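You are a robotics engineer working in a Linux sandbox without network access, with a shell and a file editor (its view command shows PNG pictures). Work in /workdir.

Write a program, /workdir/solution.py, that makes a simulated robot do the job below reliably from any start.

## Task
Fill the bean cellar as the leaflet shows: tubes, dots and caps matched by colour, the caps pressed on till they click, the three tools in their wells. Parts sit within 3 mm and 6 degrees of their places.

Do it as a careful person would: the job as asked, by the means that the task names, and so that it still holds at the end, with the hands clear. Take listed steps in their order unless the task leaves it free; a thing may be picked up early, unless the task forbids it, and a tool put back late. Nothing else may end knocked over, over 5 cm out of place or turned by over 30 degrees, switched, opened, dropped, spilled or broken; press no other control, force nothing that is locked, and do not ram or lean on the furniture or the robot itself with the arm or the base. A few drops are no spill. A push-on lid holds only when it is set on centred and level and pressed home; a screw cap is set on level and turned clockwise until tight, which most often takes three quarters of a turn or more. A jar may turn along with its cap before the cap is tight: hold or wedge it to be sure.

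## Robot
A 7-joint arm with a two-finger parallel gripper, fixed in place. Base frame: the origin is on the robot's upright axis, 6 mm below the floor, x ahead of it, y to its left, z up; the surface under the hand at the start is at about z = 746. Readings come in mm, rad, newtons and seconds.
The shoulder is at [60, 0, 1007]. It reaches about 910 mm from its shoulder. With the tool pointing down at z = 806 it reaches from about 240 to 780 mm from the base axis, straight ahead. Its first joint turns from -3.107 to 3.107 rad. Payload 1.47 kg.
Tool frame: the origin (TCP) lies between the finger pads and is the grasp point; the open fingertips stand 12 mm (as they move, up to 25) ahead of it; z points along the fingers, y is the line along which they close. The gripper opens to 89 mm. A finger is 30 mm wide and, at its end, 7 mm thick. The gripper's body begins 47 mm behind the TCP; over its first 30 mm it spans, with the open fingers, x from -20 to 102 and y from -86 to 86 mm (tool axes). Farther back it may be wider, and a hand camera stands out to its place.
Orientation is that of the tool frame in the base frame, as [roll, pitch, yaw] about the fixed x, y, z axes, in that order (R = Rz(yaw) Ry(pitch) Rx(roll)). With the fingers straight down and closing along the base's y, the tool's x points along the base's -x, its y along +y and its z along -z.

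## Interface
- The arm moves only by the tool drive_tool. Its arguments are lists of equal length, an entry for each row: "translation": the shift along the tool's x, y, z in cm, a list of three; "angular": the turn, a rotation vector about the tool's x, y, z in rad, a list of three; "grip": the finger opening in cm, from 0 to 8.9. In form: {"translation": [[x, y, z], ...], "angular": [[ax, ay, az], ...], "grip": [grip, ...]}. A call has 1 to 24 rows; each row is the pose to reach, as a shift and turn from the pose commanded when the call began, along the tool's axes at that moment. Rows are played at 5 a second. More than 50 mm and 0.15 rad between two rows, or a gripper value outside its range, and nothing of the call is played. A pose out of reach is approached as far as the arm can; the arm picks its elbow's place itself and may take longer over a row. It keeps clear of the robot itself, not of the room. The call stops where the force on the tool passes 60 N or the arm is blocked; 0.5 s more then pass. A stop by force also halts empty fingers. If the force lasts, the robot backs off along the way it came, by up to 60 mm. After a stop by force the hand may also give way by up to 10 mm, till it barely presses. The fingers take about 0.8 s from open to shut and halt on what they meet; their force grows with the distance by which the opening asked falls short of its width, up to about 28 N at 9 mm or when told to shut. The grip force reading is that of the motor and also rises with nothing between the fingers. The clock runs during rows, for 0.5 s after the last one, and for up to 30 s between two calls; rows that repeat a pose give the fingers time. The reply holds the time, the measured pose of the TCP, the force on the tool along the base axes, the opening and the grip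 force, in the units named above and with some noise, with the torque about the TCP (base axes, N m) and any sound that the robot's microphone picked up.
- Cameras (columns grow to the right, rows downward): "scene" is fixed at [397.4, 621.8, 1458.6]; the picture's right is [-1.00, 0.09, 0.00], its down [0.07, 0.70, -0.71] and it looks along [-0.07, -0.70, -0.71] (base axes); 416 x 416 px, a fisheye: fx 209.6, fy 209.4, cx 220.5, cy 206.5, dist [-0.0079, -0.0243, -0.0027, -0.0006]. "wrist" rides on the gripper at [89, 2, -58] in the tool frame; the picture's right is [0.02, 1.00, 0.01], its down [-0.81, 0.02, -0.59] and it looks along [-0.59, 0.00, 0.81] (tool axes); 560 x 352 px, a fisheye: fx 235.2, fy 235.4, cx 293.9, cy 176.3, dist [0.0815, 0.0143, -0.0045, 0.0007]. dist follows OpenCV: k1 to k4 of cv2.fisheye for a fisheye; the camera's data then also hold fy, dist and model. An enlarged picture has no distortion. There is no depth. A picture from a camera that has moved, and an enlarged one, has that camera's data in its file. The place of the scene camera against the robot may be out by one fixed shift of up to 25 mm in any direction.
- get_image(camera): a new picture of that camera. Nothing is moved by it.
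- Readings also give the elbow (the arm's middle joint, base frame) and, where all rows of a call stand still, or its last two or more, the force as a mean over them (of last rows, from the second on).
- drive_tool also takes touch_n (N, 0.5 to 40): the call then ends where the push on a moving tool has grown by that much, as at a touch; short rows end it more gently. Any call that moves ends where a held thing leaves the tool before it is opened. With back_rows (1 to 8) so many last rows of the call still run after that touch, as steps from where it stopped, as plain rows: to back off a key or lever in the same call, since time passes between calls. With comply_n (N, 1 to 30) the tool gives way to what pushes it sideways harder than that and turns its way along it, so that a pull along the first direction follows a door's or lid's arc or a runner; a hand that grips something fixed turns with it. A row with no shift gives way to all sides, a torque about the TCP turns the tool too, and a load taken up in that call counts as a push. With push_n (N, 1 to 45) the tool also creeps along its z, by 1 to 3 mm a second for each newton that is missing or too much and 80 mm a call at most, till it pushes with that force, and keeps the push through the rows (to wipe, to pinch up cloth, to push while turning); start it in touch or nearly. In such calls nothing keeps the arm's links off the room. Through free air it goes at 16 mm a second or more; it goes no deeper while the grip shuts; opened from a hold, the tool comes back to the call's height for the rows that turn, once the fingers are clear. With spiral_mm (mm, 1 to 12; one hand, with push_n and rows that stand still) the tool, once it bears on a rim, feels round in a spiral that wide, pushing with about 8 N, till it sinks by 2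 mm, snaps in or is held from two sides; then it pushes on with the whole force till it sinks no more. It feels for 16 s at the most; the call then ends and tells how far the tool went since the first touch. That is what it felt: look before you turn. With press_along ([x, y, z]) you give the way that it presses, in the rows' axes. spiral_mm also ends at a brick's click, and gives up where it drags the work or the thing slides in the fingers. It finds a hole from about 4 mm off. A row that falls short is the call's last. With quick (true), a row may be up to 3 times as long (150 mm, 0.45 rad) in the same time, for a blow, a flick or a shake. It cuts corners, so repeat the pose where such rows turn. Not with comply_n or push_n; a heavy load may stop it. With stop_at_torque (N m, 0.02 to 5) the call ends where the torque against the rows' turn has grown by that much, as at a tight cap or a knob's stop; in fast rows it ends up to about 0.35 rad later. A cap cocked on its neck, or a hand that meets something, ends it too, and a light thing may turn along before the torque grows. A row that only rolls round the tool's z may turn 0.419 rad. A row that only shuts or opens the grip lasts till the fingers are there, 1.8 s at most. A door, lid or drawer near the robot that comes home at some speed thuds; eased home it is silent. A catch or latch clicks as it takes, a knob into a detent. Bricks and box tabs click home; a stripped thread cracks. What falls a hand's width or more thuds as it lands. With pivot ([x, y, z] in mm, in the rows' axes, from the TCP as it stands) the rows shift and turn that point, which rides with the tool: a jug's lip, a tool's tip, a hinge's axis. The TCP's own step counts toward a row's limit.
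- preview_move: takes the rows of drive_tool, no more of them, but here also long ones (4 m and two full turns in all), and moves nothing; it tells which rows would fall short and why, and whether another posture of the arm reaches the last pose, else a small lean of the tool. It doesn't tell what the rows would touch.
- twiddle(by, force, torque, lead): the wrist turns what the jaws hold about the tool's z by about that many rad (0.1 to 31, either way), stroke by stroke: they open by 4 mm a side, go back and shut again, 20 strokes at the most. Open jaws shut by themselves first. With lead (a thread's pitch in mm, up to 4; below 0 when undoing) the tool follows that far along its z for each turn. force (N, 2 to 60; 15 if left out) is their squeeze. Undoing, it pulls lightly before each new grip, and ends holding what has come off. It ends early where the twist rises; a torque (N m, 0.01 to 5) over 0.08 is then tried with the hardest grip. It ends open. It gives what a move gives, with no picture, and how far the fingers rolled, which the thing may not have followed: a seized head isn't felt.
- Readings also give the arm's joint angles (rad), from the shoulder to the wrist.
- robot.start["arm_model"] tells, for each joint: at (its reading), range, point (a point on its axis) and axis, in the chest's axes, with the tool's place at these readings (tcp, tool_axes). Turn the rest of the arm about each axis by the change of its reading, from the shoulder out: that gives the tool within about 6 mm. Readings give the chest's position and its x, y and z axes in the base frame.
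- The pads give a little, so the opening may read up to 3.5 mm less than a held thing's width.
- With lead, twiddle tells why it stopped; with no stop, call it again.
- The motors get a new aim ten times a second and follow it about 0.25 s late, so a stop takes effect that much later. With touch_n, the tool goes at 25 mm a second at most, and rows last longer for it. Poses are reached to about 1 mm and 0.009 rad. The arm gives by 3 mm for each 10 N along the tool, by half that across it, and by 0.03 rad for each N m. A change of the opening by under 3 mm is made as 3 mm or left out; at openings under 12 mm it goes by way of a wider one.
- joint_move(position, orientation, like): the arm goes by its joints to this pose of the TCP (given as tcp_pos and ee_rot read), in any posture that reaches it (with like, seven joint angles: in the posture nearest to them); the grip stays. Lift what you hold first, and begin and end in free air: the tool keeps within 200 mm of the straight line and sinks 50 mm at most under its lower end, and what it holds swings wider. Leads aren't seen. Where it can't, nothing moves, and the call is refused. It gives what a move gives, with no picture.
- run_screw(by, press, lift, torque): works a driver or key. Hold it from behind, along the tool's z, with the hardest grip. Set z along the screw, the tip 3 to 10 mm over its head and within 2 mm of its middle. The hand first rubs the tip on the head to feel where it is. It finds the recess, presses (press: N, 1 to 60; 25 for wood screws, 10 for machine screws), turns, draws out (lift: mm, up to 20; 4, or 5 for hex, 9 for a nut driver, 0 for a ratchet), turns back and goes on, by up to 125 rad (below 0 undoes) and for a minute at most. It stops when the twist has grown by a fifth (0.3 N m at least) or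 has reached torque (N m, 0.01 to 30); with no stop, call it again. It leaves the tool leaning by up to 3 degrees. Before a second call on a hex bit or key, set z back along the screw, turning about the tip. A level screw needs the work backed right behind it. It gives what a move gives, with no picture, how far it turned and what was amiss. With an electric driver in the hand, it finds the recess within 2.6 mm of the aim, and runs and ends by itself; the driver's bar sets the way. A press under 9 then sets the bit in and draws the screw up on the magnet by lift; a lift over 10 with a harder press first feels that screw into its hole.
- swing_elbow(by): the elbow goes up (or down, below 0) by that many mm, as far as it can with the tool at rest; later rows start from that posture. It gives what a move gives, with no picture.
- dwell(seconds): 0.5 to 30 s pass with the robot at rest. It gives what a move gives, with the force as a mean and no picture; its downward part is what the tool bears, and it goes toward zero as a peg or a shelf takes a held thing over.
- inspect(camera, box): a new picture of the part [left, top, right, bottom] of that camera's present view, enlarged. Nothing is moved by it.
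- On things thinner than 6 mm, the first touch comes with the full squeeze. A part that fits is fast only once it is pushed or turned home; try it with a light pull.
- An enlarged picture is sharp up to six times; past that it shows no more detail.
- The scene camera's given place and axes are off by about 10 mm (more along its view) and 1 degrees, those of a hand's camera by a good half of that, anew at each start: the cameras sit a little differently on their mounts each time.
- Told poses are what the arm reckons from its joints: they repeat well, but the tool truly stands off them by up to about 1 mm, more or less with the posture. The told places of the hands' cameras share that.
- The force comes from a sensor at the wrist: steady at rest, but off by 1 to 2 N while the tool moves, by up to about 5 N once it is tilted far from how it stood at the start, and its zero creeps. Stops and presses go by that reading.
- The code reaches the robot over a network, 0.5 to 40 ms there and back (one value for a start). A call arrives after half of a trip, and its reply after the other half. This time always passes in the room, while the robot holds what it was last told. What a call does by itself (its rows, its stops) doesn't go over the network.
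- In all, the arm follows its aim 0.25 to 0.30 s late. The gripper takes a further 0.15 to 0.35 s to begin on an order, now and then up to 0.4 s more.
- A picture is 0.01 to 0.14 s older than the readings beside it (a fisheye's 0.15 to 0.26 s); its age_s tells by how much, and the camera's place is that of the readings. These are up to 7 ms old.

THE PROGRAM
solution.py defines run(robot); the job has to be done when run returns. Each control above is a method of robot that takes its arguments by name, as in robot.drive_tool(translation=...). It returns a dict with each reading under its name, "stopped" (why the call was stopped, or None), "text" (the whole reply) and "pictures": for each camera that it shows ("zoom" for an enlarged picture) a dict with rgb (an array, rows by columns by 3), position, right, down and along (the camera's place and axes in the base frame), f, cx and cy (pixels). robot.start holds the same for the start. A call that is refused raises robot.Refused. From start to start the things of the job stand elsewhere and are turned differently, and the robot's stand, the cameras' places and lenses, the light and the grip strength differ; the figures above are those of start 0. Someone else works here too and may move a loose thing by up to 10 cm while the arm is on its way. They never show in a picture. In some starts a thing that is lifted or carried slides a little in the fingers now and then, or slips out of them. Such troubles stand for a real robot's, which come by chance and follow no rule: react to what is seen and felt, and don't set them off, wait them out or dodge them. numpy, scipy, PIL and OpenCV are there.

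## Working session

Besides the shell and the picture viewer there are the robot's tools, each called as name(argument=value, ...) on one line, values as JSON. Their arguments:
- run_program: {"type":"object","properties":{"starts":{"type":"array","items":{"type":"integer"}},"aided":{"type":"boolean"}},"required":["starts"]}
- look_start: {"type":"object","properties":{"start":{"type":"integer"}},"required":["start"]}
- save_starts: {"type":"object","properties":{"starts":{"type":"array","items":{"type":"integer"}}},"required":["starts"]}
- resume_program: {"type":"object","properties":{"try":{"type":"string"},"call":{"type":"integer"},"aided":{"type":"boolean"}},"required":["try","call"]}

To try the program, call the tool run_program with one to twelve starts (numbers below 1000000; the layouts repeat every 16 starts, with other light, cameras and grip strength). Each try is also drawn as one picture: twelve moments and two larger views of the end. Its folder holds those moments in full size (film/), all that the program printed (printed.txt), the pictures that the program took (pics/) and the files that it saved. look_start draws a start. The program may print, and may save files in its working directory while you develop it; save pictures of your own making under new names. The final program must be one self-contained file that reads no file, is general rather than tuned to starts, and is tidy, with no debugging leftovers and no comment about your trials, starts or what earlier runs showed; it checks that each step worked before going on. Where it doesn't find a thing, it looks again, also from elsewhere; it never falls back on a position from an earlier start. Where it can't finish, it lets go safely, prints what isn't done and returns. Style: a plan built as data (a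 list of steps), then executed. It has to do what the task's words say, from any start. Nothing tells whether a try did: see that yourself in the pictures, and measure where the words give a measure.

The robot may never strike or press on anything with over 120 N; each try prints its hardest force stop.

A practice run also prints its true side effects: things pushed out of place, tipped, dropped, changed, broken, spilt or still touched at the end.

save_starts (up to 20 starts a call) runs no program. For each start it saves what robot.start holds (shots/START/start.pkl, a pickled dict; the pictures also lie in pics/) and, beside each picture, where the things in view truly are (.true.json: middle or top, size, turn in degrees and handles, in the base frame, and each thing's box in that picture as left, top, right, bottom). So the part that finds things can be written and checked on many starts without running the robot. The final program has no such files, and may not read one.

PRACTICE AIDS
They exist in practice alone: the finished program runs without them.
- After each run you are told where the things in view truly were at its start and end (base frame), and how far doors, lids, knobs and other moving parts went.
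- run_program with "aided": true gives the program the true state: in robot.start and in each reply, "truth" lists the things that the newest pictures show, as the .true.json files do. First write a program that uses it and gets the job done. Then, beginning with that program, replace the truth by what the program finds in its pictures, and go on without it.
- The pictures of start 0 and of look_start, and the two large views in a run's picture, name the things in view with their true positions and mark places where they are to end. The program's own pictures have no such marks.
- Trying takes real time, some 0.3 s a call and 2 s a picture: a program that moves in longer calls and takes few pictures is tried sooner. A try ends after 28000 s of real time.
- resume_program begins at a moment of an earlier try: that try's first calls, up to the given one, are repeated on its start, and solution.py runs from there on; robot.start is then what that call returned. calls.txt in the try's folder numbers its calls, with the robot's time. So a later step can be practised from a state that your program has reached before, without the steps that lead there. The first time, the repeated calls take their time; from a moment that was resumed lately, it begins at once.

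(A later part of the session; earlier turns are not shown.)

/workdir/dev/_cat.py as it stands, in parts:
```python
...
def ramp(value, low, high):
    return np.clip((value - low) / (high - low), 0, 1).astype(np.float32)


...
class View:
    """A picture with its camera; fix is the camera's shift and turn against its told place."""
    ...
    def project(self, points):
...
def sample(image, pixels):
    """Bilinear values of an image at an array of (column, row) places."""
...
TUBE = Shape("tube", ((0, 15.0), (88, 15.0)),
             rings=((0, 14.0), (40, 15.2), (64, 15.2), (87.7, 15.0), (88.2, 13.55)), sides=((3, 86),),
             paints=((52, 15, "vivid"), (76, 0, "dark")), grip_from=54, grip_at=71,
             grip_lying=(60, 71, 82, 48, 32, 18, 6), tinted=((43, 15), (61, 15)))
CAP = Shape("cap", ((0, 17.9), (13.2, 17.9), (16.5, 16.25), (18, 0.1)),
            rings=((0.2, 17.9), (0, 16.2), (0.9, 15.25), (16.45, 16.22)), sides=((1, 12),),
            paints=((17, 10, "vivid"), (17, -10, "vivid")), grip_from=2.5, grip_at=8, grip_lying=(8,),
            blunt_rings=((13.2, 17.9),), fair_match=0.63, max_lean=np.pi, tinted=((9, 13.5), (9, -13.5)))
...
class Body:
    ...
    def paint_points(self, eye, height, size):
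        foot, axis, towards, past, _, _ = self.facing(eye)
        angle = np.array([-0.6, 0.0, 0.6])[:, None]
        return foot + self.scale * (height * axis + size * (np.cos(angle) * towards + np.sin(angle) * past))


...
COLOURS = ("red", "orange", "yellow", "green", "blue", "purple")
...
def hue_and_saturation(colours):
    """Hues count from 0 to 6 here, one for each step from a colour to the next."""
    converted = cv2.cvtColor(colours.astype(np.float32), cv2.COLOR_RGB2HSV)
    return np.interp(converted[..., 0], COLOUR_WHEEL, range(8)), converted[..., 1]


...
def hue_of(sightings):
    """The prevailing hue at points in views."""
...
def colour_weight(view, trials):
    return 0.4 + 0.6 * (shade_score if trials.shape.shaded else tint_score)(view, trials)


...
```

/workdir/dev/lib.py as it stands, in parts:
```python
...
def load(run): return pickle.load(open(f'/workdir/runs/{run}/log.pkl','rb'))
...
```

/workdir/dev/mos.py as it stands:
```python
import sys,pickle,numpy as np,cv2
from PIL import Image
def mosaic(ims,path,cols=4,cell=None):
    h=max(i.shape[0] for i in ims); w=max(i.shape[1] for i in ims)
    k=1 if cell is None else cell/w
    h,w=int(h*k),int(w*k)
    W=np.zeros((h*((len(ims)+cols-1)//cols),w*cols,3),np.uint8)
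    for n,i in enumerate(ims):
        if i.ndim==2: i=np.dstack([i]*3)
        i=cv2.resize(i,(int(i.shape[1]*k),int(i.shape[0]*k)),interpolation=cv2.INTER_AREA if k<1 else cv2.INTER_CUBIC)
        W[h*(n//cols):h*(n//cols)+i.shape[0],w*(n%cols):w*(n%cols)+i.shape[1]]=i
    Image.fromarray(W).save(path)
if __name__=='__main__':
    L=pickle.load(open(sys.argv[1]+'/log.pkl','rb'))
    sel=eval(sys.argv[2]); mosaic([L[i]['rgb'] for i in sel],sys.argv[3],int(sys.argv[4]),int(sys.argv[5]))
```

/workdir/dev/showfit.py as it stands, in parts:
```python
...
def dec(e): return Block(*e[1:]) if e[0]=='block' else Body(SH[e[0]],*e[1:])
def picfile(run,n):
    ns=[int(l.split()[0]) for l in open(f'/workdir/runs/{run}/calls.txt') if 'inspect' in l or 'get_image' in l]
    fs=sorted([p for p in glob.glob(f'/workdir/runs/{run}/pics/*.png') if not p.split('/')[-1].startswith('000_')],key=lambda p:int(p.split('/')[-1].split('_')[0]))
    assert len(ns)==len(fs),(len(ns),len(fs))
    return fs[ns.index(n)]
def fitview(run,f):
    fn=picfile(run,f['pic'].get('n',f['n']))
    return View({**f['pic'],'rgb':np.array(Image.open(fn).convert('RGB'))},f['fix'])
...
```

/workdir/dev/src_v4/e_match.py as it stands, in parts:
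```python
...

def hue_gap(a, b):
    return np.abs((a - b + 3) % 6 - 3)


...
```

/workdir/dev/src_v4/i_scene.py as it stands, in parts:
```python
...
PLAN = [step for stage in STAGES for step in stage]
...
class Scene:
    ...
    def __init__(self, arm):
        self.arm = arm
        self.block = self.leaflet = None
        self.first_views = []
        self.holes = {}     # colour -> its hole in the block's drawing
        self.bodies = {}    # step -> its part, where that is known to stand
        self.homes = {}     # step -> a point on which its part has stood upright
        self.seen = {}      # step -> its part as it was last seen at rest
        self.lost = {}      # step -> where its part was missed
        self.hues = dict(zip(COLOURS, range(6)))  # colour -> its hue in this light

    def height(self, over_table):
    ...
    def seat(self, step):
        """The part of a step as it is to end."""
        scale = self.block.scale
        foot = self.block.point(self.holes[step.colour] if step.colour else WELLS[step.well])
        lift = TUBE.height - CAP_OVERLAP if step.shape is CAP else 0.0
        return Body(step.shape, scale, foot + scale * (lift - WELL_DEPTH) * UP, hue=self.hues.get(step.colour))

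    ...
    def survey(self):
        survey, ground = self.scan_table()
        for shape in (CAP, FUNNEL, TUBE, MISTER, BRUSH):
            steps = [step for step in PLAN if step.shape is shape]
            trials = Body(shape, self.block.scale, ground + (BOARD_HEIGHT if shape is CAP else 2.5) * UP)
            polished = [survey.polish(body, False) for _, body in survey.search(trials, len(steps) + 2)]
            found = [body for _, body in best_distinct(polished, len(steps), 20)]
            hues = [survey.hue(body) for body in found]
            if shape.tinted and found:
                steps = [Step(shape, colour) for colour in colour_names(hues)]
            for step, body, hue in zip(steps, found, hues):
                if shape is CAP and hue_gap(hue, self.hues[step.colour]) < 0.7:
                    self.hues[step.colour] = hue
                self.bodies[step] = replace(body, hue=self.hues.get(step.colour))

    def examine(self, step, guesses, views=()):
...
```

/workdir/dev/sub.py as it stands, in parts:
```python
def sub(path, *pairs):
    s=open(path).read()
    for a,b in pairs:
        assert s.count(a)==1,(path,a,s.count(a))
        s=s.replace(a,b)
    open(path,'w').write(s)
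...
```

View /tmp/m1.png

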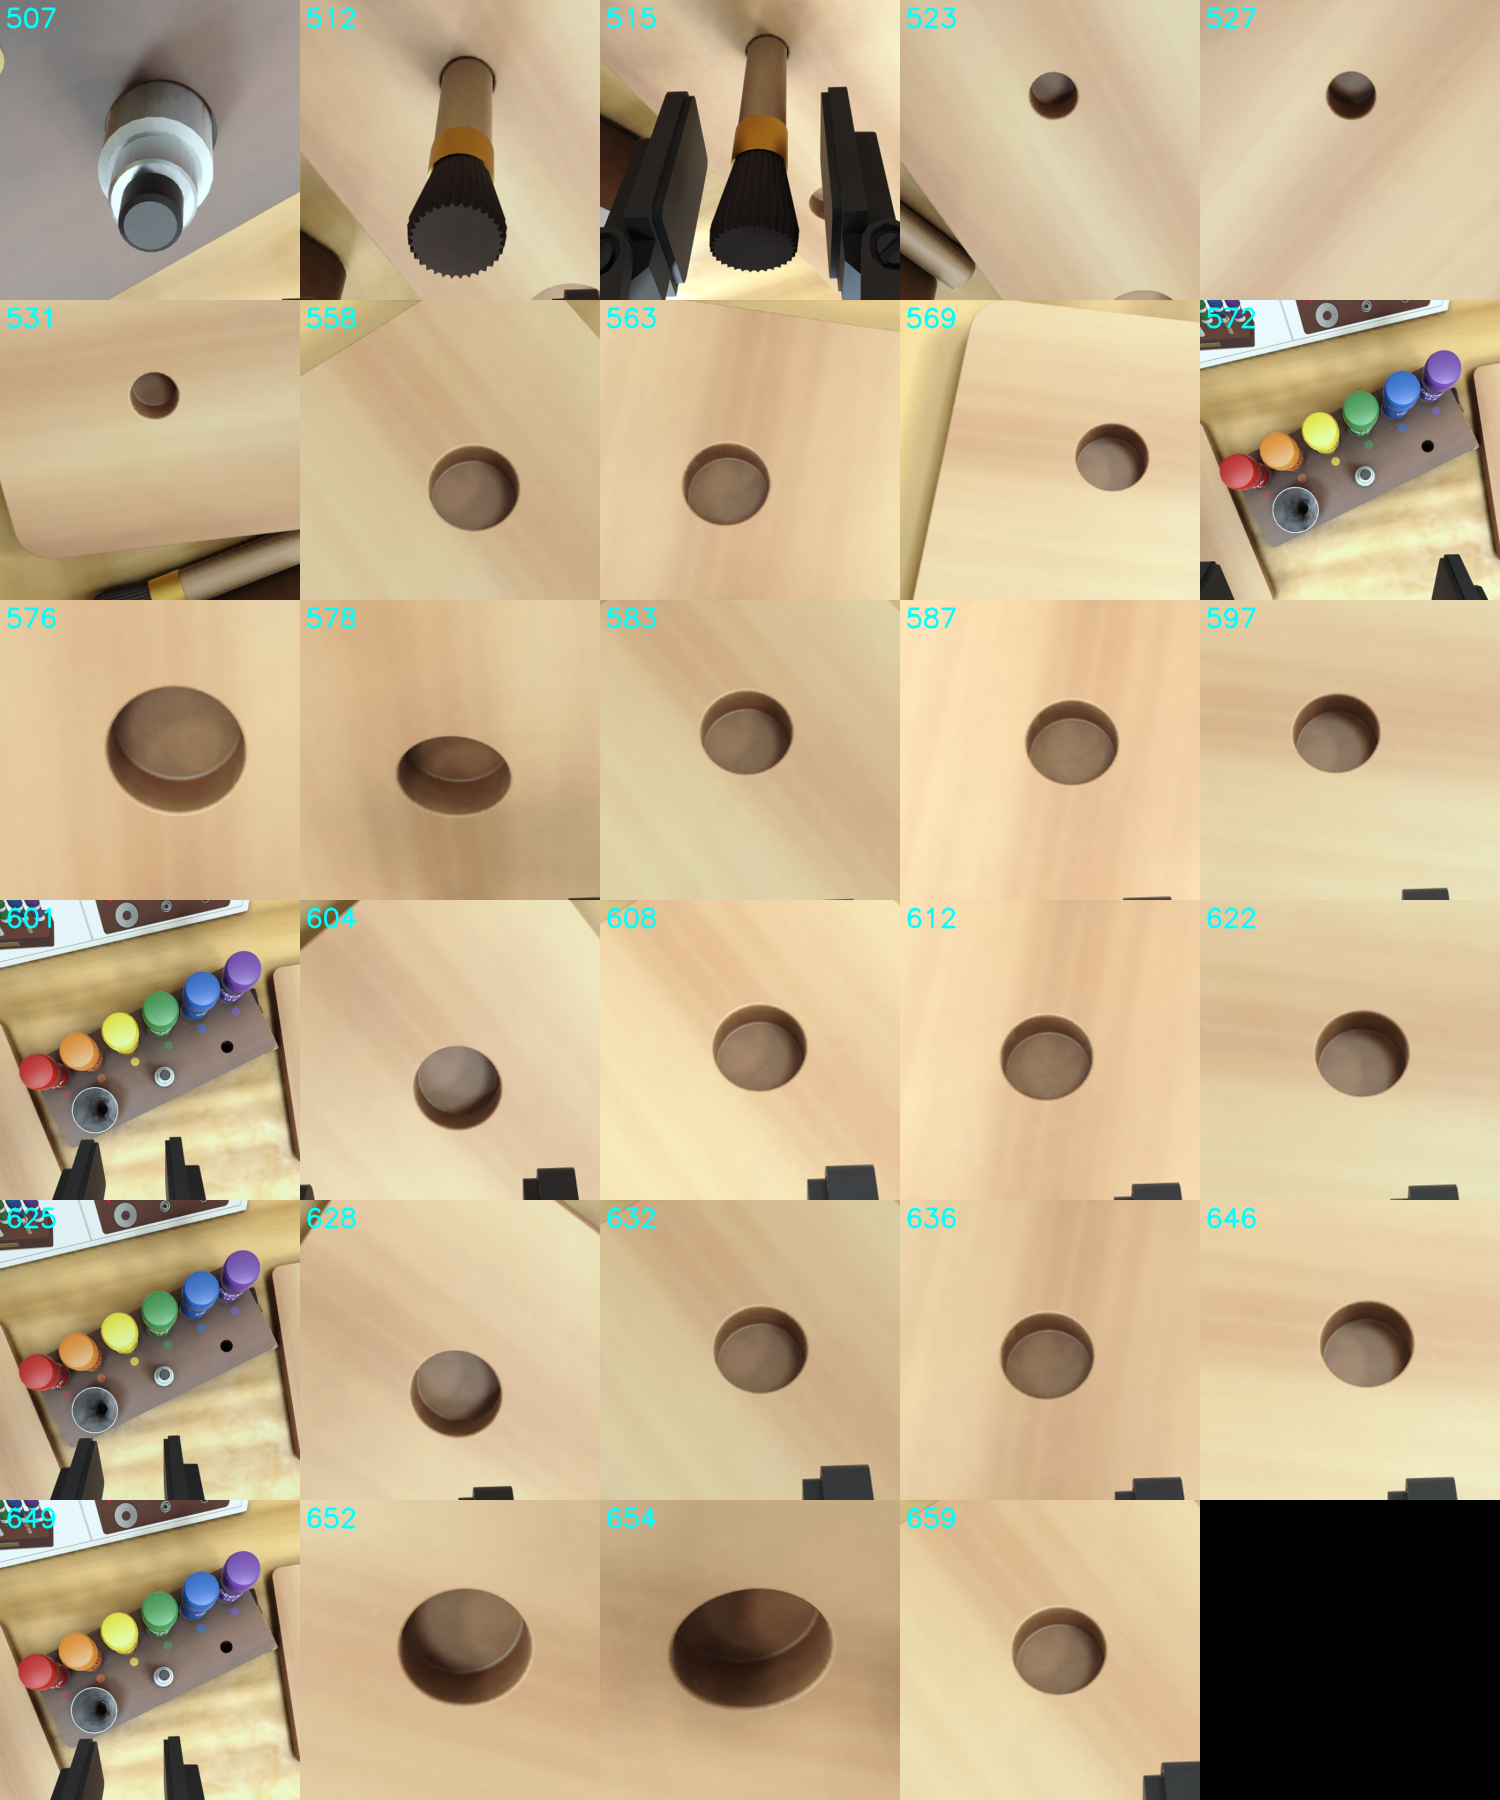

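View /tmp/m.png

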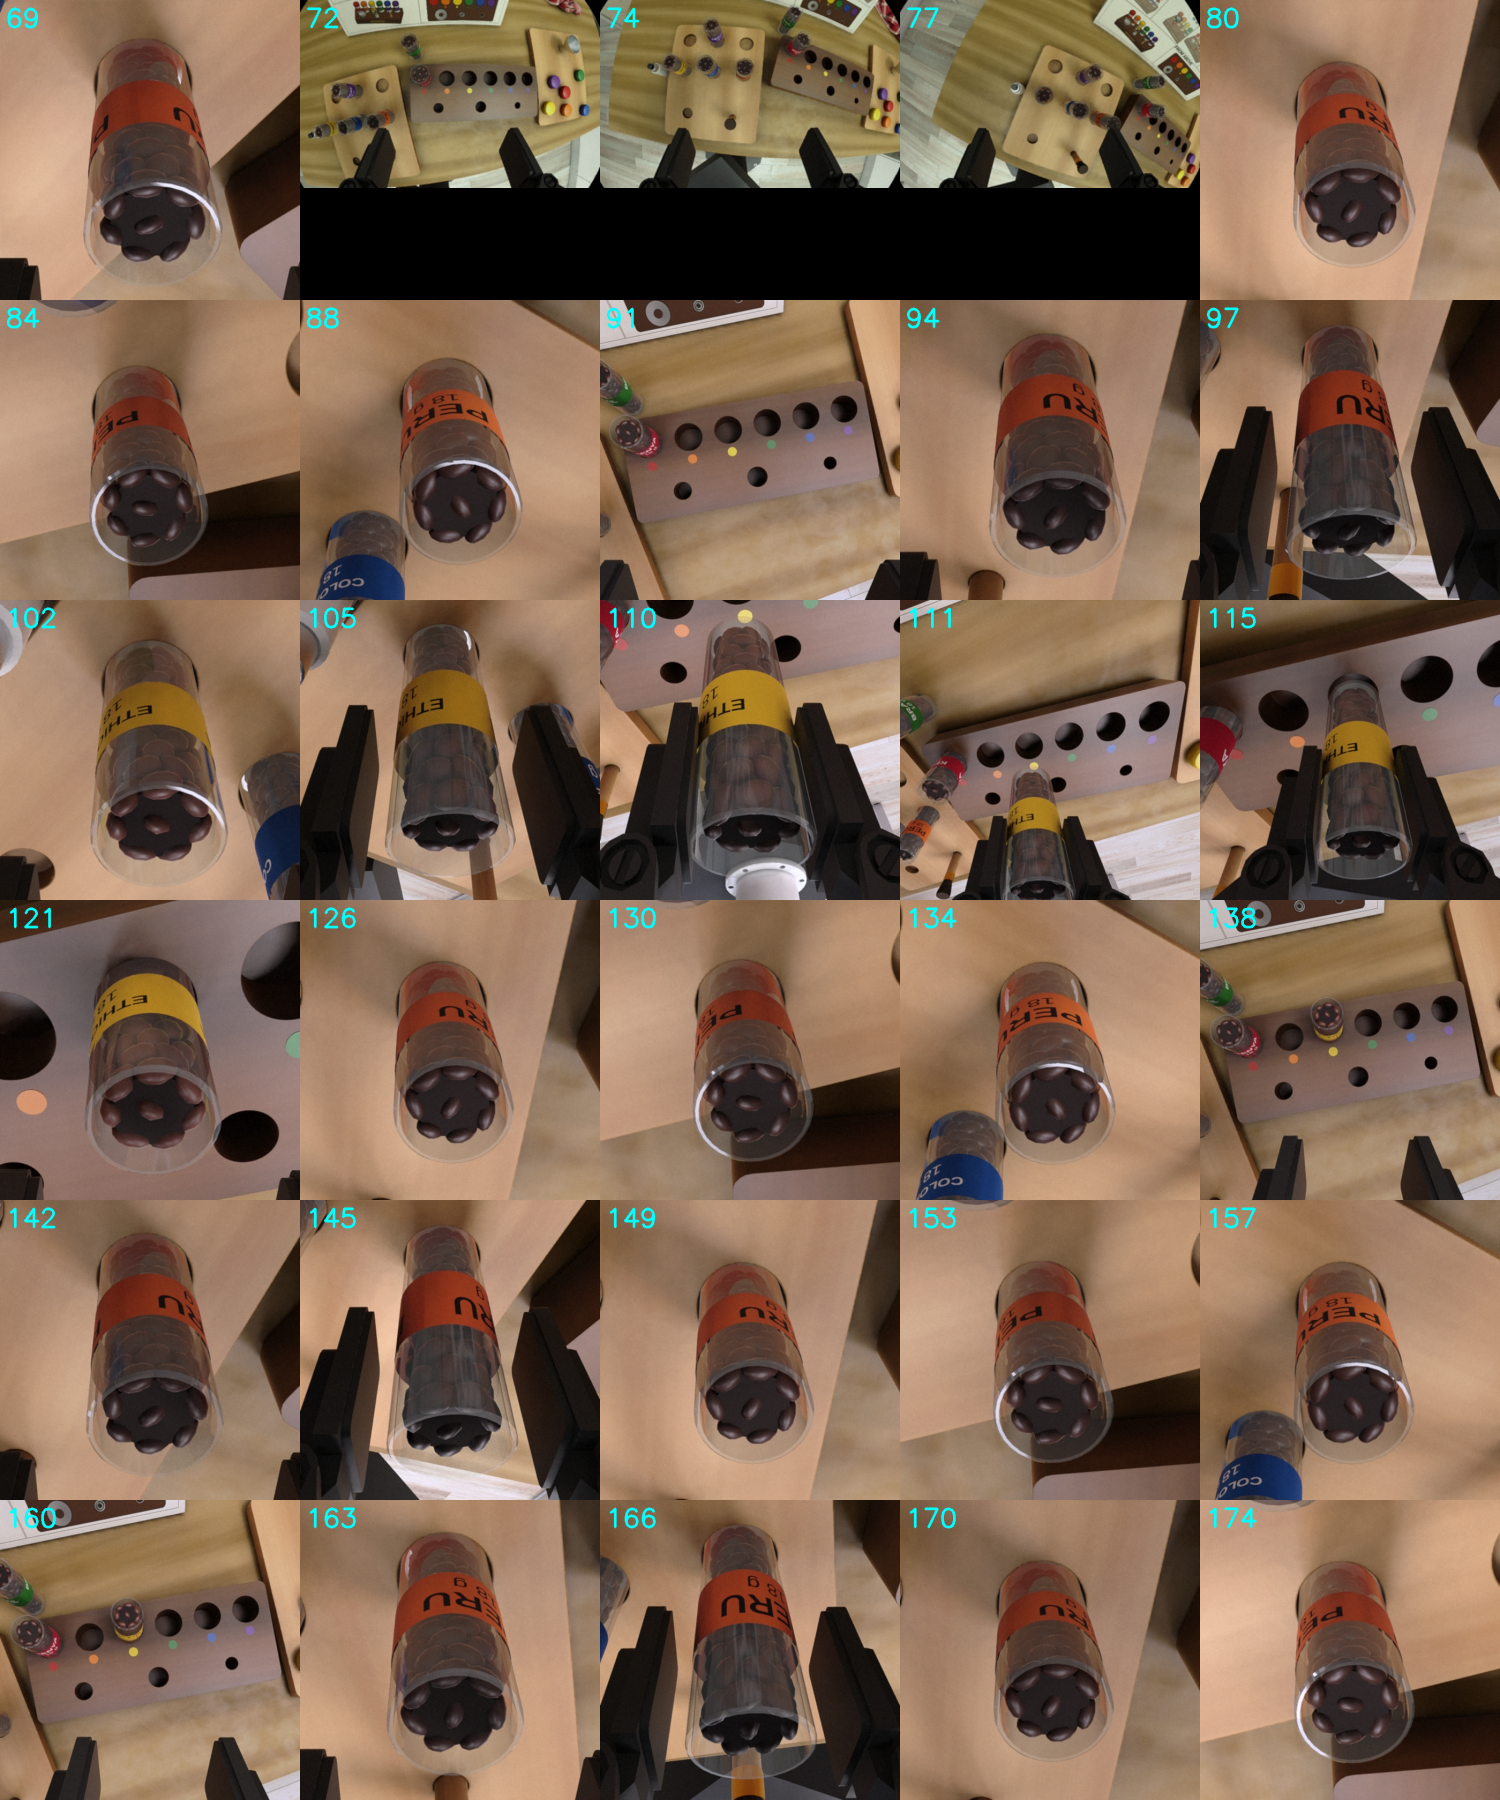

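```bash
cd /workdir && cat dev/lib.py; cat > /tmp/h.py <<'EOF'
import sys; sys.path.insert(0,'/workdir/dev')
from showfit import *
run='039_start175'
for n,(x,y) in {69:(.5,.35),80:(.45,.37),94:(.45,.33),97:(.4,.37),145:(.45,.33),163:(.4,.35),166:(.4,.36)}.items():
    im=np.array(Image.open(picfile(run,n)).convert('RGB')); h,w=im.shape[:2]
    c=np.median(im[int(y*h)-6:int(y*h)+6,int(x*w)-6:int(x*w)+6].reshape(-1,3),0)
    print(n,c,hue_and_saturation(c[None,None]))
EOF
python3 /tmp/h.py; ls runs | grep -c start; ls runs/*/fits.pkl | wc -l
```

```text
import glob,pickle,json,time,sys
sys.path.insert(0,'/workdir/dev')
from mos import mosaic
open('/workdir/dev/_cat.py','w').write(''.join(open(f).read() for f in sorted(glob.glob('/workdir/src/*.py'))))
from _cat import *
np.set_printoptions(precision=2,suppress=True,linewidth=170)
def load(run): return pickle.load(open(f'/workdir/runs/{run}/log.pkl','rb'))
KIND={'bean tube':TUBE,'tube cap':CAP,'funnel':FUNNEL,'mister':MISTER,'brush':BRUSH}
def kind(n):
    for k,s in KIND.items():
        if n.endswith(k): return s
def draw(v,body,text='',others=()):
    im=v.rgb.copy(); P=body.outline(v.eye,1.2)[0][0]; e,n=body_edges(v,body,others,.7); uv=v.project(P)
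    seen=~body.hides(v.eye,P,-.25)&~fingers_hide(v,P); d=np.abs(np.sum((uv-e.pixels)*e.normals,1))*np.linalg.norm(body.middle-v.eye)/v.focal[0]
    for q,s,g,dd in zip(uv,seen,e.good,d):
        if s and np.abs(q).max()<5000: cv2.circle(im,(int(q[0]*8),int(q[1]*8)),11,(0,255,0) if g and dd<.3 else (255,0,255),-1,cv2.LINE_AA,3)
    cv2.putText(im,text,(4,24),0,.8,(0,0,255),2); return im
69 [127.  45.  24.] (array([[0.63]]), array([[0.81]], dtype=float32))
80 [144.  56.  30.] (array([[0.7]]), array([[0.79]], dtype=float32))
94 [126.  46.  24.] (array([[0.66]]), array([[0.81]], dtype=float32))
97 [119.  41.  21.] (array([[0.64]]), array([[0.82]], dtype=float32))
145 [130.  45.  24.] (array([[0.62]]), array([[0.82]], dtype=float32))
163 [140.   54.   28.5] (array([[0.7]]), array([[0.8]], dtype=float32))
166 [132.  47.  24.] (array([[0.66]]), array([[0.82]], dtype=float32))
152
101
```

```bash
cd /workdir && cat > dev/hues.py <<'EOF'
import sys; sys.path.insert(0,'/workdir/dev')
from showfit import *
from multiprocessing import Pool
def work(fn):
    run=fn.split('/')[-2]; out=[]
    try: fits=pickle.load(open(fn,'rb'))
    except Exception: return []
    for f in fits:
        try:
            if f['fit'][0] not in('tube','cap') or len(f['fit'])<5 or f['fit'][4] is None or f['where'] not in('reach_for','verify','carry','line_up'): continue
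            b=dec(f['fit']); v=fitview(run,f)
        except Exception: continue
        w=colour_weight(v,b)[0]
        if f['share']/w<(.45 if b.shape is TUBE else .7): continue
        pts=np.concatenate([b.paint_points(v.eye,*s) for s in b.shape.tinted],1)
        h,s=hue_and_saturation(sample(v.rgb,v.project(pts)))
        c=f['step'].split()[0]; k=int(round(b.hue))%6
        d=(h[0]-k+3)%6-3
        out.append((run,f['n'],b.shape.name,k,np.median(d),(b.hue-k+3)%6-3,w,f['share'],f['where']))
    return out
if __name__=='__main__':
    with Pool(8) as p: R=sum(p.map(work,sorted(glob.glob('runs/*/fits.pkl'))),[])
    pickle.dump(R,open('/tmp/hues.pkl','wb'))
    q=lambda a:np.percentile(a,[0,1,10,50,90,99,100])
    for sh in('tube','cap'):
        for k in range(6):
            r=[x for x in R if x[2]==sh and x[3]==k]
            print(sh,COLOURS[k],len(r),len({x[0] for x in r}),'\n  seen',q([x[4] for x in r]),'model',q([x[5] for x in r]),'\n  diff',q([x[4]-x[5] for x in r]),'w',q([x[6] for x in r]))
EOF
nproc; time python3 dev/hues.py
```

```text
2
tube red 532 91 
  seen [-0.02 -0.02  0.03  0.21  0.44  0.66  1.19] model [-0.06 -0.06 -0.03  0.18  0.37  0.5   0.5 ] 
  diff [-0.44 -0.41 -0.27  0.03  0.38  0.5   1.06] w [0.54 0.9  1.   1.   1.   1.   1.  ]
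tube orange 501 89 
  seen [-0.98 -0.75 -0.23 -0.04  0.21  0.46  0.62] model [-0.2  -0.2  -0.07  0.08  0.29  0.4   0.4 ] 
  diff [-1.09 -0.89 -0.38 -0.15  0.17  0.49  0.53] w [0.42 0.66 1.   1.   1.   1.   1.  ]
tube yellow 526 84 
  seen [-2.23 -0.69 -0.28 -0.07  0.05  0.18  0.18] model [-0.22 -0.22 -0.17  0.02  0.1   0.17  0.18] 
  diff [-2.27 -0.73 -0.26 -0.08  0.09  0.21  0.23] w [0.42 0.7  1.   1.   1.   1.   1.  ]
tube green 460 76 
  seen [-2.86 -1.01 -0.25 -0.14 -0.01  0.09  0.18] model [-0.25 -0.25 -0.14 -0.01  0.07  0.18  0.18] 
  diff [-2.86 -0.98 -0.26 -0.11  0.02  0.11  0.27] w [0.42 0.65 1.   1.   1.   1.   1.  ]
tube blue 476 76 
  seen [-2.83 -0.05  0.01  0.1   0.18  0.5   1.46] model [-0.09 -0.09 -0.03  0.03  0.1   0.16  0.17] 
  diff [-2.82 -0.14 -0.04  0.07  0.17  0.48  1.4 ] w [0.42 0.72 1.   1.   1.   1.   1.  ]
tube purple 508 76 
  seen [-1.01 -0.12  0.03  0.15  0.32  1.67  2.43] model [-0.12 -0.12 -0.06  0.04  0.15  0.28  0.28] 
  diff [-1.09 -0.16 -0.01  0.11  0.25  1.65  2.35] w [0.42 0.42 1.   1.   1.   1.   1.  ]
cap red 635 91 
  seen [-0.05 -0.05 -0.01  0.21  0.35  0.5   1.46] model [-0.06 -0.05 -0.    0.21  0.4   0.5   0.5 ] 
  diff [-0.33 -0.27 -0.17  0.01  0.21  0.4   1.13] w [0.42 1.   1.   1.   1.   1.   1.  ]
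cap orange 582 87 
  seen [-0.43 -0.4  -0.21  0.03  0.29  0.49  2.96] model [-0.2  -0.17 -0.06  0.15  0.29  0.38  0.4 ] 
  diff [-0.51 -0.48 -0.39 -0.1   0.2   0.41  2.73] w [0.42 0.93 1.   1.   1.   1.   1.  ]
cap yellow 517 85 
  seen [-2.9  -0.56 -0.25 -0.02  0.11  0.18  0.21] model [-0.22 -0.21 -0.19  0.02  0.1   0.14  0.18] 
  diff [-2.95 -0.53 -0.24 -0.03  0.14  0.32  0.35] w [0.42 0.84 1.   1.   1.   1.   1.  ]
cap green 427 80 
  seen [-0.94 -0.36 -0.21 -0.07  0.07  0.14  0.89] model [-0.25 -0.25 -0.14 -0.01  0.06  0.18  0.18] 
  diff [-0.78 -0.27 -0.15 -0.04  0.06  0.16  0.89] w [0.42 0.78 1.   1.   1.   1.   1.  ]
cap blue 414 71 
  seen [-2.46 -0.06 -0.02  0.07  0.16  0.23  1.44] model [-0.09 -0.09 -0.03  0.03  0.1   0.16  0.17] 
  diff [-2.46 -0.15 -0.07  0.04  0.13  0.24  1.42] w [0.42 1.   1.   1.   1.   1.   1.  ]
cap purple 385 71 
  seen [-0.7  -0.15 -0.05  0.06  0.21  0.4   2.19] model [-0.12 -0.12 -0.06  0.04  0.17  0.28  0.28] 
  diff [-0.69 -0.2  -0.08  0.03  0.13  0.22  2.11] w [0.42 0.92 1.   1.   1.   1.   1.  ]
real	0m41.976s
user	1m14.650s
sys	0m6.937s
```

```bash
cd /workdir && cat > /tmp/h2.py <<'EOF'
import pickle,numpy as np,collections
np.set_printoptions(precision=2,suppress=True,linewidth=170)
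R=pickle.load(open('/tmp/hues.pkl','rb'))
for sh in('tube','cap'):
  for k in range(6):
    D=collections.defaultdict(list)
    for x in R:
        if x[2]==sh and x[3]==k and x[8]=='reach_for': D[x[0].split('_')[1]].append((x[4],x[5]))
    A=np.array([np.median(v,0) for v in D.values()])
    p=np.polyfit(A[:,1],A[:,0],1)
    print(sh,k,len(A),'fit',p,'diff',np.percentile(A[:,0]-A[:,1],[0,5,50,95,100]),'seen',np.percentile(A[:,0],[0,5,50,95,100]))
for sh in('tube','cap'):
  for w in ('reach_for','verify','carry','line_up'):
    s=[x[7] for x in R if x[2]==sh and x[8]==w]; print(sh,w,len(s),np.percentile(s,[0,1,5,25,50,75]))
EOF
python3 /tmp/h2.py
```

```text
tube 0 63 fit [-0.03  0.24] diff [-0.41 -0.35  0.1   0.44  0.5 ] seen [-0.01  0.01  0.22  0.49  0.62]
tube 1 62 fit [ 0.07 -0.01] diff [-0.62 -0.37 -0.12  0.2   0.45] seen [-0.34 -0.21 -0.03  0.25  0.46]
tube 2 62 fit [ 0.45 -0.09] diff [-0.41 -0.27 -0.07  0.1   0.2 ] seen [-0.39 -0.32 -0.08  0.06  0.13]
tube 3 62 fit [ 0.41 -0.15] diff [-0.37 -0.28 -0.12  0.01  0.05] seen [-0.36 -0.27 -0.17 -0.04 -0.01]
tube 4 62 fit [0.01 0.09] diff [-0.13 -0.07  0.07  0.16  0.18] seen [-0.02  0.    0.1   0.17  0.2 ]
tube 5 62 fit [0.73 0.17] diff [-0.02 -0.01  0.13  0.33  0.83] seen [0.01 0.03 0.18 0.43 0.84]
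cap 0 60 fit [0.5  0.11] diff [-0.28 -0.19  0.02  0.29  0.4 ] seen [-0.05 -0.03  0.21  0.45  0.48]
cap 1 56 fit [ 0.47 -0.06] diff [-0.39 -0.35 -0.12  0.17  0.32] seen [-0.38 -0.27 -0.03  0.23  0.27]
cap 2 60 fit [ 0.62 -0.08] diff [-0.33 -0.25 -0.09  0.14  0.25] seen [-0.41 -0.27 -0.08  0.08  0.1 ]
cap 3 60 fit [ 0.73 -0.07] diff [-0.22 -0.19 -0.06  0.06  0.15] seen [-0.29 -0.26 -0.1   0.06  0.12]
cap 4 58 fit [0.06 0.08] diff [-0.15 -0.08  0.06  0.16  0.24] seen [-0.04 -0.    0.09  0.17  0.22]
cap 5 59 fit [0.87 0.05] diff [-0.14 -0.11  0.04  0.17  0.23] seen [-0.11 -0.09  0.07  0.3   0.44]
tube reach_for 1337 [0.3  0.47 0.71 0.79 0.83 0.87]
tube verify 1207 [0.53 0.7  0.79 0.84 0.88 0.92]Traceback (most recent call last):
  File "/tmp/h2.py", line 14, in <module>
    s=[x[7] for x in R if x[2]==sh and x[8]==w]; print(sh,w,len(s),np.percentile(s,[0,1,5,25,50,75]))
                                                                   ~~~~~~~~~~~~~^^^^^^^^^^^^^^^^^^^^
    return _quantile_unchecked(
        a, q, axis, out, overwrite_input, method, keepdims, weights)
    return _ureduce(a,
                    func=_quantile_ureduce_func,
    ...<5 lines>...
                    overwrite_input=overwrite_input,
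                    method=method)
    r = func(a, **kwargs)
    result = _quantile(arr,
                       quantiles=q,
    ...<2 lines>...
                       out=out,
                       weights=wgt)
    slices_having_nans = np.isnan(arr[-1, ...])
                                  ~~~^^^^^^^^^
IndexError: index -1 is out of bounds for axis 0 with size 0
```

```bash
cd /workdir && cat dev/scanlib.py; cat > dev/hues2.py <<'EOF'
import sys; sys.path.insert(0,'/workdir/dev')
from showfit import *
from multiprocessing import Pool
R=pickle.load(open('/tmp/hues.pkl','rb'))
def work(fn):
    run=fn.split('/')[-2]; out=[]
    try:
        sc=pickle.load(open(fn,'rb'))[0]; fits=pickle.load(open(fn.replace('scans','fits'),'rb'))
        views=[View({**p,'rgb':np.array(Image.open(picfile(run,p['n'])).convert('RGB'))},sc['fix']) for p in sc['pics']]
    except Exception as e: return []
    if len(views)!=10: return []
    for k,c in enumerate(COLOURS):
        F=[f for f in fits if f['step']==c+' tube' and f['where']=='reach_for']
        seen=[x[4] for x in R if x[0]==run and x[2]=='tube' and x[3]==k]
        if not F or F[0]['share']<.5 or not seen: continue
        b=dec(F[0]['guess'])
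        h=hue_of([(v,b.paint_points(v.eye,52,15)[0]) for v in views])
        out.append((run.split('_')[1],k,(h-k+3)%6-3,np.median(seen),min(seen),max(seen)))
    return out
if __name__=='__main__':
    with Pool(2) as p: O=sum(p.map(work,sorted(glob.glob('runs/*/scans.pkl'))),[])
    for k in range(6):
        A=np.array(list({x[0]:x[2:] for x in O if x[1]==k}.values()))
        print(k,len(A),'fit',np.polyfit(A[:,0],A[:,1],1),'survey',np.percentile(A[:,0],[0,5,50,95,100]),'diff',np.percentile(A[:,1]-A[:,0],[0,5,50,95,100]))
    D=collections.defaultdict(dict)
    for x in O: D[x[0]][x[1]]=x[2]+x[1]
    print(sorted(round(d[1]-d[0],2) for d in D.values() if 0 in d and 1 in d))
    print(sorted(round(d[2]-d[1],2) for d in D.values() if 2 in d and 1 in d))
EOF
time python3 dev/hues2.py | sed 's/np.float32//g'
```

```text
from showfit import *
import types
def scan_views(run,sc):
    V=[]
    for p in sc['pics']:
        pic={**p,'rgb':np.array(Image.open(picfile(run,p['n'])).convert('RGB'))}
        pos,ax,w=p['hand']; V.append(Arm.view_of(types.SimpleNamespace(position=pos,axes=ax,width=w,fix=sc['fix']),pic))
    return V
def first_scans(pattern='0*'):
    for run in ['005_start16','005_start19','005_start25','005_start12','005_start20']:
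        if not glob.fnmatch.fnmatch(run,pattern): continue
        L=load(run); fix,b=pickle.load(open(f'/workdir/runs/{run}/cal.pkl','rb'))
        V=[Arm.view_of(types.SimpleNamespace(position=p['tcp'],axes=p['R'],width=p['width'],fix=fix),p) for p in L if p['tag']=='survey']
        yield run,V,Block(b.top,b.yaw,b.scale),L[0]['all']
    for f in sorted(glob.glob(f'/workdir/runs/{pattern}/scans.pkl')):
        run=f.split('/')[-2]; S=pickle.load(open(f,'rb'))
        if S: yield run,scan_views(run,S[0]),dec(S[0]['block']),S[0]['truth']
0 62 fit [0.43 0.11] survey [-0.01  0.03  0.3   0.51  0.6 ] diff [-0.42 -0.31 -0.03  0.2   0.23]
1 61 fit [0.33 0.01] survey [-0.33 -0.29 -0.05  0.15  0.18] diff [-0.23 -0.17  0.02  0.3   0.58]
2 60 fit [ 0.34 -0.06] survey [-0.49 -0.31 -0.11  0.04  0.05] diff [-0.26 -0.18  0.03  0.24  0.31]
3 61 fit [ 0.38 -0.06] survey [-0.62 -0.47 -0.15  0.03  0.07] diff [-0.16 -0.09  0.03  0.24  0.3 ]
4 60 fit [0.35 0.06] survey [-0.03  0.02  0.11  0.18  0.26] diff [-0.15 -0.13 -0.    0.07  0.11]
5 60 fit [0.37 0.09] survey [0.01 0.03 0.13 0.43 0.74] diff [-0.67 -0.17 -0.    0.14  0.21]
[np.float64(0.46), np.float64(0.46), np.float64(0.47), np.float64(0.51), np.float64(0.53), np.float64(0.54), np.float64(0.54), np.float64(0.54), np.float64(0.55), np.float64(0.56), np.float64(0.57), np.float64(0.57), np.float64(0.59), np.float64(0.59), np.float64(0.59), np.float64(0.6), np.float64(0.6), np.float64(0.6), np.float64(0.61), np.float64(0.61), np.float64(0.62), np.float64(0.63), np.float64(0.63), np.float64(0.63), np.float64(0.64), np.float64(0.64), np.float64(0.65), np.float64(0.65), np.float64(0.66), np.float64(0.67), np.float64(0.67), np.float64(0.67), np.float64(0.68), np.float64(0.68), np.float64(0.68), np.float64(0.68), np.float64(0.7), np.float64(0.71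), np.float64(0.71), np.float64(0.71), np.float64(0.71), np.float64(0.72), np.float64(0.72), np.float64(0.73), np.float64(0.73), np.float64(0.73), np.float64(0.73), np.float64(0.74), np.float64(0.75), np.float64(0.76), np.float64(0.77), np.float64(0.77), np.float64(0.78), np.float64(0.8), np.float64(0.8), np.float64(0.81), np.float64(0.81), np.float64(0.84), np.float64(0.85), np.float64(0.92), np.float64(0.94)]
[np.float64(0.69), np.float64(0.76), np.float64(0.79), np.float64(0.8), np.float64(0.8), np.float64(0.81), np.float64(0.82), np.float64(0.83), np.float64(0.83), np.float64(0.84), np.float64(0.84), np.float64(0.85), np.float64(0.87), np.float64(0.87), np.float64(0.88), np.float64(0.88), np.float64(0.89), np.float64(0.89), np.float64(0.89), np.float64(0.89), np.float64(0.89), np.float64(0.9), np.float64(0.9), np.float64(0.9), np.float64(0.9), np.float64(0.91), np.float64(0.91), np.float64(0.91), np.float64(0.92), np.float64(0.92), np.float64(0.92), np.float64(0.93), np.float64(0.93), np.float64(0.94), np.float64(0.94), np.float64(0.95), np.float64(0.95), np.float64(0.96), np.float64(0.96), np.float64(0.97), np.float64(0.97), np.float64(0.97), np.float64(0.98), np.float64(0.98), np.float64(0.99), np.float64(1.01), np.float64(1.02), np.float64(1.03), np.float64(1.03), np.float64(1.03), np.float64(1.04), np.float64(1.04), np.float64(1.06), np.float64(1.07), np.float64(1.08), np.float64(1.08), np.float64(1.08), np.float64(1.08), np.float64(1.11), np.float64(1.14)]
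real	0m6.168s
user	0m8.618s
sys	0m0.614s
```

```bash
cd /workdir && grep -n "hues" src/*.py && python3 - <<'EOF'
import sys
sys.path.insert(0,'dev')
from sub import sub
sub('src/e_match.py',
('''def hue_gap(a, b):
    return np.abs((a - b + 3) % 6 - 3)
''','''def hue_shift(a, b):
    return (b - a + 3) % 6 - 3


def hue_gap(a, b):
    return np.abs(hue_shift(a, b))
'''))
sub('src/i_scene.py',
('''        self.hues = dict(zip(COLOURS, range(6)))  # colour -> its hue in this light
''','''        self.hues = {step: COLOURS.index(step.colour) for step in PLAN if step.colour}
'''),
('''UP, hue=self.hues.get(step.colour))''','''UP, hue=self.hues.get(step))'''),
('''                if shape is CAP and hue_gap(hue, self.hues[step.colour]) < 0.7:
                    self.hues[step.colour] = hue
                self.bodies[step] = replace(body, hue=self.hues.get(step.colour))
''','''                if step.colour and hue_gap(self.hues[step], hue) < 0.9:
                    self.hues[step] += 0.55 * hue_shift(self.hues[step], hue)  # the rest changes with the viewpoint
                self.bodies[step] = replace(body, hue=self.hues.get(step))
'''))
EOF
dev/mk.sh
```

```text
src/e_match.py:29:def colour_names(hues):
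src/e_match.py:31:    gaps = np.nan_to_num(hue_gap(np.array(hues)[:, None], np.arange(6)), nan=1.5)
src/i_scene.py:62:        self.hues = dict(zip(COLOURS, range(6)))  # colour -> its hue in this light
src/i_scene.py:94:        return Body(step.shape, scale, foot + scale * (lift - WELL_DEPTH) * UP, hue=self.hues.get(step.colour))
src/i_scene.py:195:        hues = [hue_of([(view, block.point(dot[None])) for view in views]) for dot in DOTS]
src/i_scene.py:196:        self.holes = dict(zip(colour_names(hues), HOLES))
src/i_scene.py:266:            hues = [survey.hue(body) for body in found]
src/i_scene.py:268:                steps = [Step(shape, colour) for colour in colour_names(hues)]
src/i_scene.py:269:            for step, body, hue in zip(steps, found, hues):
src/i_scene.py:270:                if shape is CAP and hue_gap(hue, self.hues[step.colour]) < 0.7:
src/i_scene.py:271:                    self.hues[step.colour] = hue
src/i_scene.py:272:                self.bodies[step] = replace(body, hue=self.hues.get(step.colour))
2035 solution.py
```

run_program(starts=[175,176], aided=true)

```text
start 175: the program crashed; ended at 951 s after 569 calls; force stops 0; side effects: none; picture: runs/040_start175/film.png
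truly, at the start (base frame, mm): bean cellar block middle [494.0, 203.0, 758.0], turned -53.0 degrees; red bean tube middle [278.0, 487.0, 788.0], turned 25.0 degrees; orange bean tube middle [328.0, 339.0, 788.0], turned -84.0 degrees; yellow bean tube middle [227.0, 433.0, 788.0], turned 59.0 degrees; green bean tube middle [485.0, 373.0, 783.0], turned -102.0 degrees; blue bean tube middle [278.0, 386.0, 788.0], turned -56.0 degrees; purple bean tube middle [328.0, 441.0, 788.0], turned 6.0 degrees; bean funnel middle [762.0, 57.0, 773.0], turned 141.0 degrees; bean mister middle [182.0, 466.0, 776.0], turned -26.0 degrees; grinder brush middle [248.0, 276.0, 786.0], turned 61.0 degrees; red tube cap middle [652.0, -15.0, 763.0], turned -107.0 degrees; orange tube cap middle [614.0, -50.0, 763.0], turned 29.0 degrees; yellow tube cap middle [578.0, 14.0, 763.0], turned 18.0 degrees; green tube cap middle [740.0, -45.0, 763.0], turned 175.0 degrees; blue tube cap middle [666.0, -131.0, 763.0], turned 43.0 degrees; purple tube cap middle [648.0, 38.0, 763.0], turned 60.0 degrees
truly, at the end (base frame, mm): bean cellar block middle [494.0, 203.0, 758.0], turned -53.0 degrees; red bean tube middle [447.0, 316.0, 796.0], turned -30.0 degrees; orange bean tube middle [475.0, 279.0, 796.0], turned 151.0 degrees; yellow bean tube middle [504.0, 240.0, 796.0], turned -66.0 degrees; green bean tube middle [532.0, 202.0, 796.0], turned 178.0 degrees; blue bean tube middle [560.0, 164.0, 796.0], turned -155.0 degrees; purple bean tube middle [589.0, 125.0, 796.0], turned -92.0 degrees; bean funnel middle [414.0, 257.0, 781.0], turned 173.0 degrees; bean mister middle [468.0, 184.0, 788.0], turned -65.0 degrees; grinder brush middle [522.0, 112.0, 794.0], turned 28.0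 degrees; red tube cap middle [447.0, 316.0, 839.0], turned -69.0 degrees; orange tube cap middle [475.0, 279.0, 839.0], turned -8.0 degrees; yellow tube cap middle [504.0, 240.0, 839.0], turned 112.0 degrees; green tube cap middle [532.0, 202.0, 839.0], turned 140.0 degrees; blue tube cap middle [560.0, 164.0, 839.0], turned 32.0 degrees; purple tube cap middle [589.0, 125.0, 839.0], turned 17.0 degrees
orange cap: it is no longer where it was
The bean cellar is filled.
Traceback (most recent call last):
  File "solution.py", line 2034, in run
    _pk.dump(_G['fits'], open('fits.pkl', 'wb')); _pk.dump(_G['scans'], open('scans.pkl', 'wb'))
                                                  ~~~~~~~~^^^^^^^^^^^^^^^^^^^^^^^^^^^^^^^^^^^^^^
_pickle.PicklingError: Can't pickle <class '<run_path>.Step'>: import of module '<run_path>' failed

start 176: the program crashed; ended at 830 s after 509 calls; force stops 0; side effects: none; picture: runs/040_start176/film.png
truly, at the start (base frame, mm): bean cellar block middle [515.0, 309.0, 767.0], turned -31.0 degrees; red bean tube middle [603.0, 14.0, 796.0], turned 86.0 degrees; orange bean tube middle [170.0, 546.0, 791.0], turned -89.0 degrees; yellow bean tube middle [647.0, -34.0, 796.0], turned 27.0 degrees; green bean tube middle [612.0, 111.0, 796.0], turned 158.0 degrees; blue bean tube middle [559.0, 63.0, 796.0], turned 28.0 degrees; purple bean tube middle [656.0, 62.0, 796.0], turned 142.0 degrees; bean funnel middle [243.0, 399.0, 782.0], turned -109.0 degrees; bean mister middle [761.0, 89.0, 789.0], turned 71.0 degrees; grinder brush middle [693.0, 164.0, 794.0], turned -163.0 degrees; red tube cap middle [356.0, 528.0, 772.0], turned -49.0 degrees; orange tube cap middle [250.0, 501.0, 772.0], turned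 112.0 degrees; yellow tube cap middle [299.0, 583.0, 772.0], turned -157.0 degrees; green tube cap middle [369.0, 441.0, 772.0], turned 124.0 degrees; blue tube cap middle [401.0, 500.0, 772.0], turned -26.0 degrees; purple tube cap middle [325.0, 484.0, 772.0], turned 91.0 degrees
truly, at the end (base frame, mm): bean cellar block middle [515.0, 309.0, 767.0], turned -31.0 degrees; red bean tube middle [432.0, 392.0, 803.0], turned 127.0 degrees; orange bean tube middle [471.0, 368.0, 803.0], turned 176.0 degrees; yellow bean tube middle [509.0, 345.0, 803.0], turned 14.0 degrees; green bean tube middle [549.0, 322.0, 803.0], turned 138.0 degrees; blue bean tube middle [588.0, 298.0, 803.0], turned 5.0 degrees; purple bean tube middle [627.0, 275.0, 803.0], turned 119.0 degrees; bean funnel middle [425.0, 327.0, 789.0], turned -100.0 degrees; bean mister middle [499.0, 283.0, 796.0], turned 130.0 degrees; grinder brush middle [573.0, 239.0, 801.0], turned -119.0 degrees; red tube cap middle [432.0, 392.0, 844.0], turned 62.0 degrees; orange tube cap middle [471.0, 368.0, 844.0], turned 42.0 degrees; yellow tube cap middle [509.0, 345.0, 844.0], turned 135.0 degrees; green tube cap middle [549.0, 322.0, 844.0], turned 34.0 degrees; blue tube cap middle [588.0, 298.0, 844.0], turned -82.0 degrees; purple tube cap middle [627.0, 275.0, 844.0], turned 21.0 degrees
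The bean cellar is filled.
Traceback (most recent call last):
  File "solution.py", line 2034, in run
    _pk.dump(_G['fits'], open('fits.pkl', 'wb')); _pk.dump(_G['scans'], open('scans.pkl', 'wb'))
                                                  ~~~~~~~~^^^^^^^^^^^^^^^^^^^^^^^^^^^^^^^^^^^^^^
_pickle.PicklingError: Can't pickle <class '<run_path>.Step'>: import of module '<run_path>' failed
```

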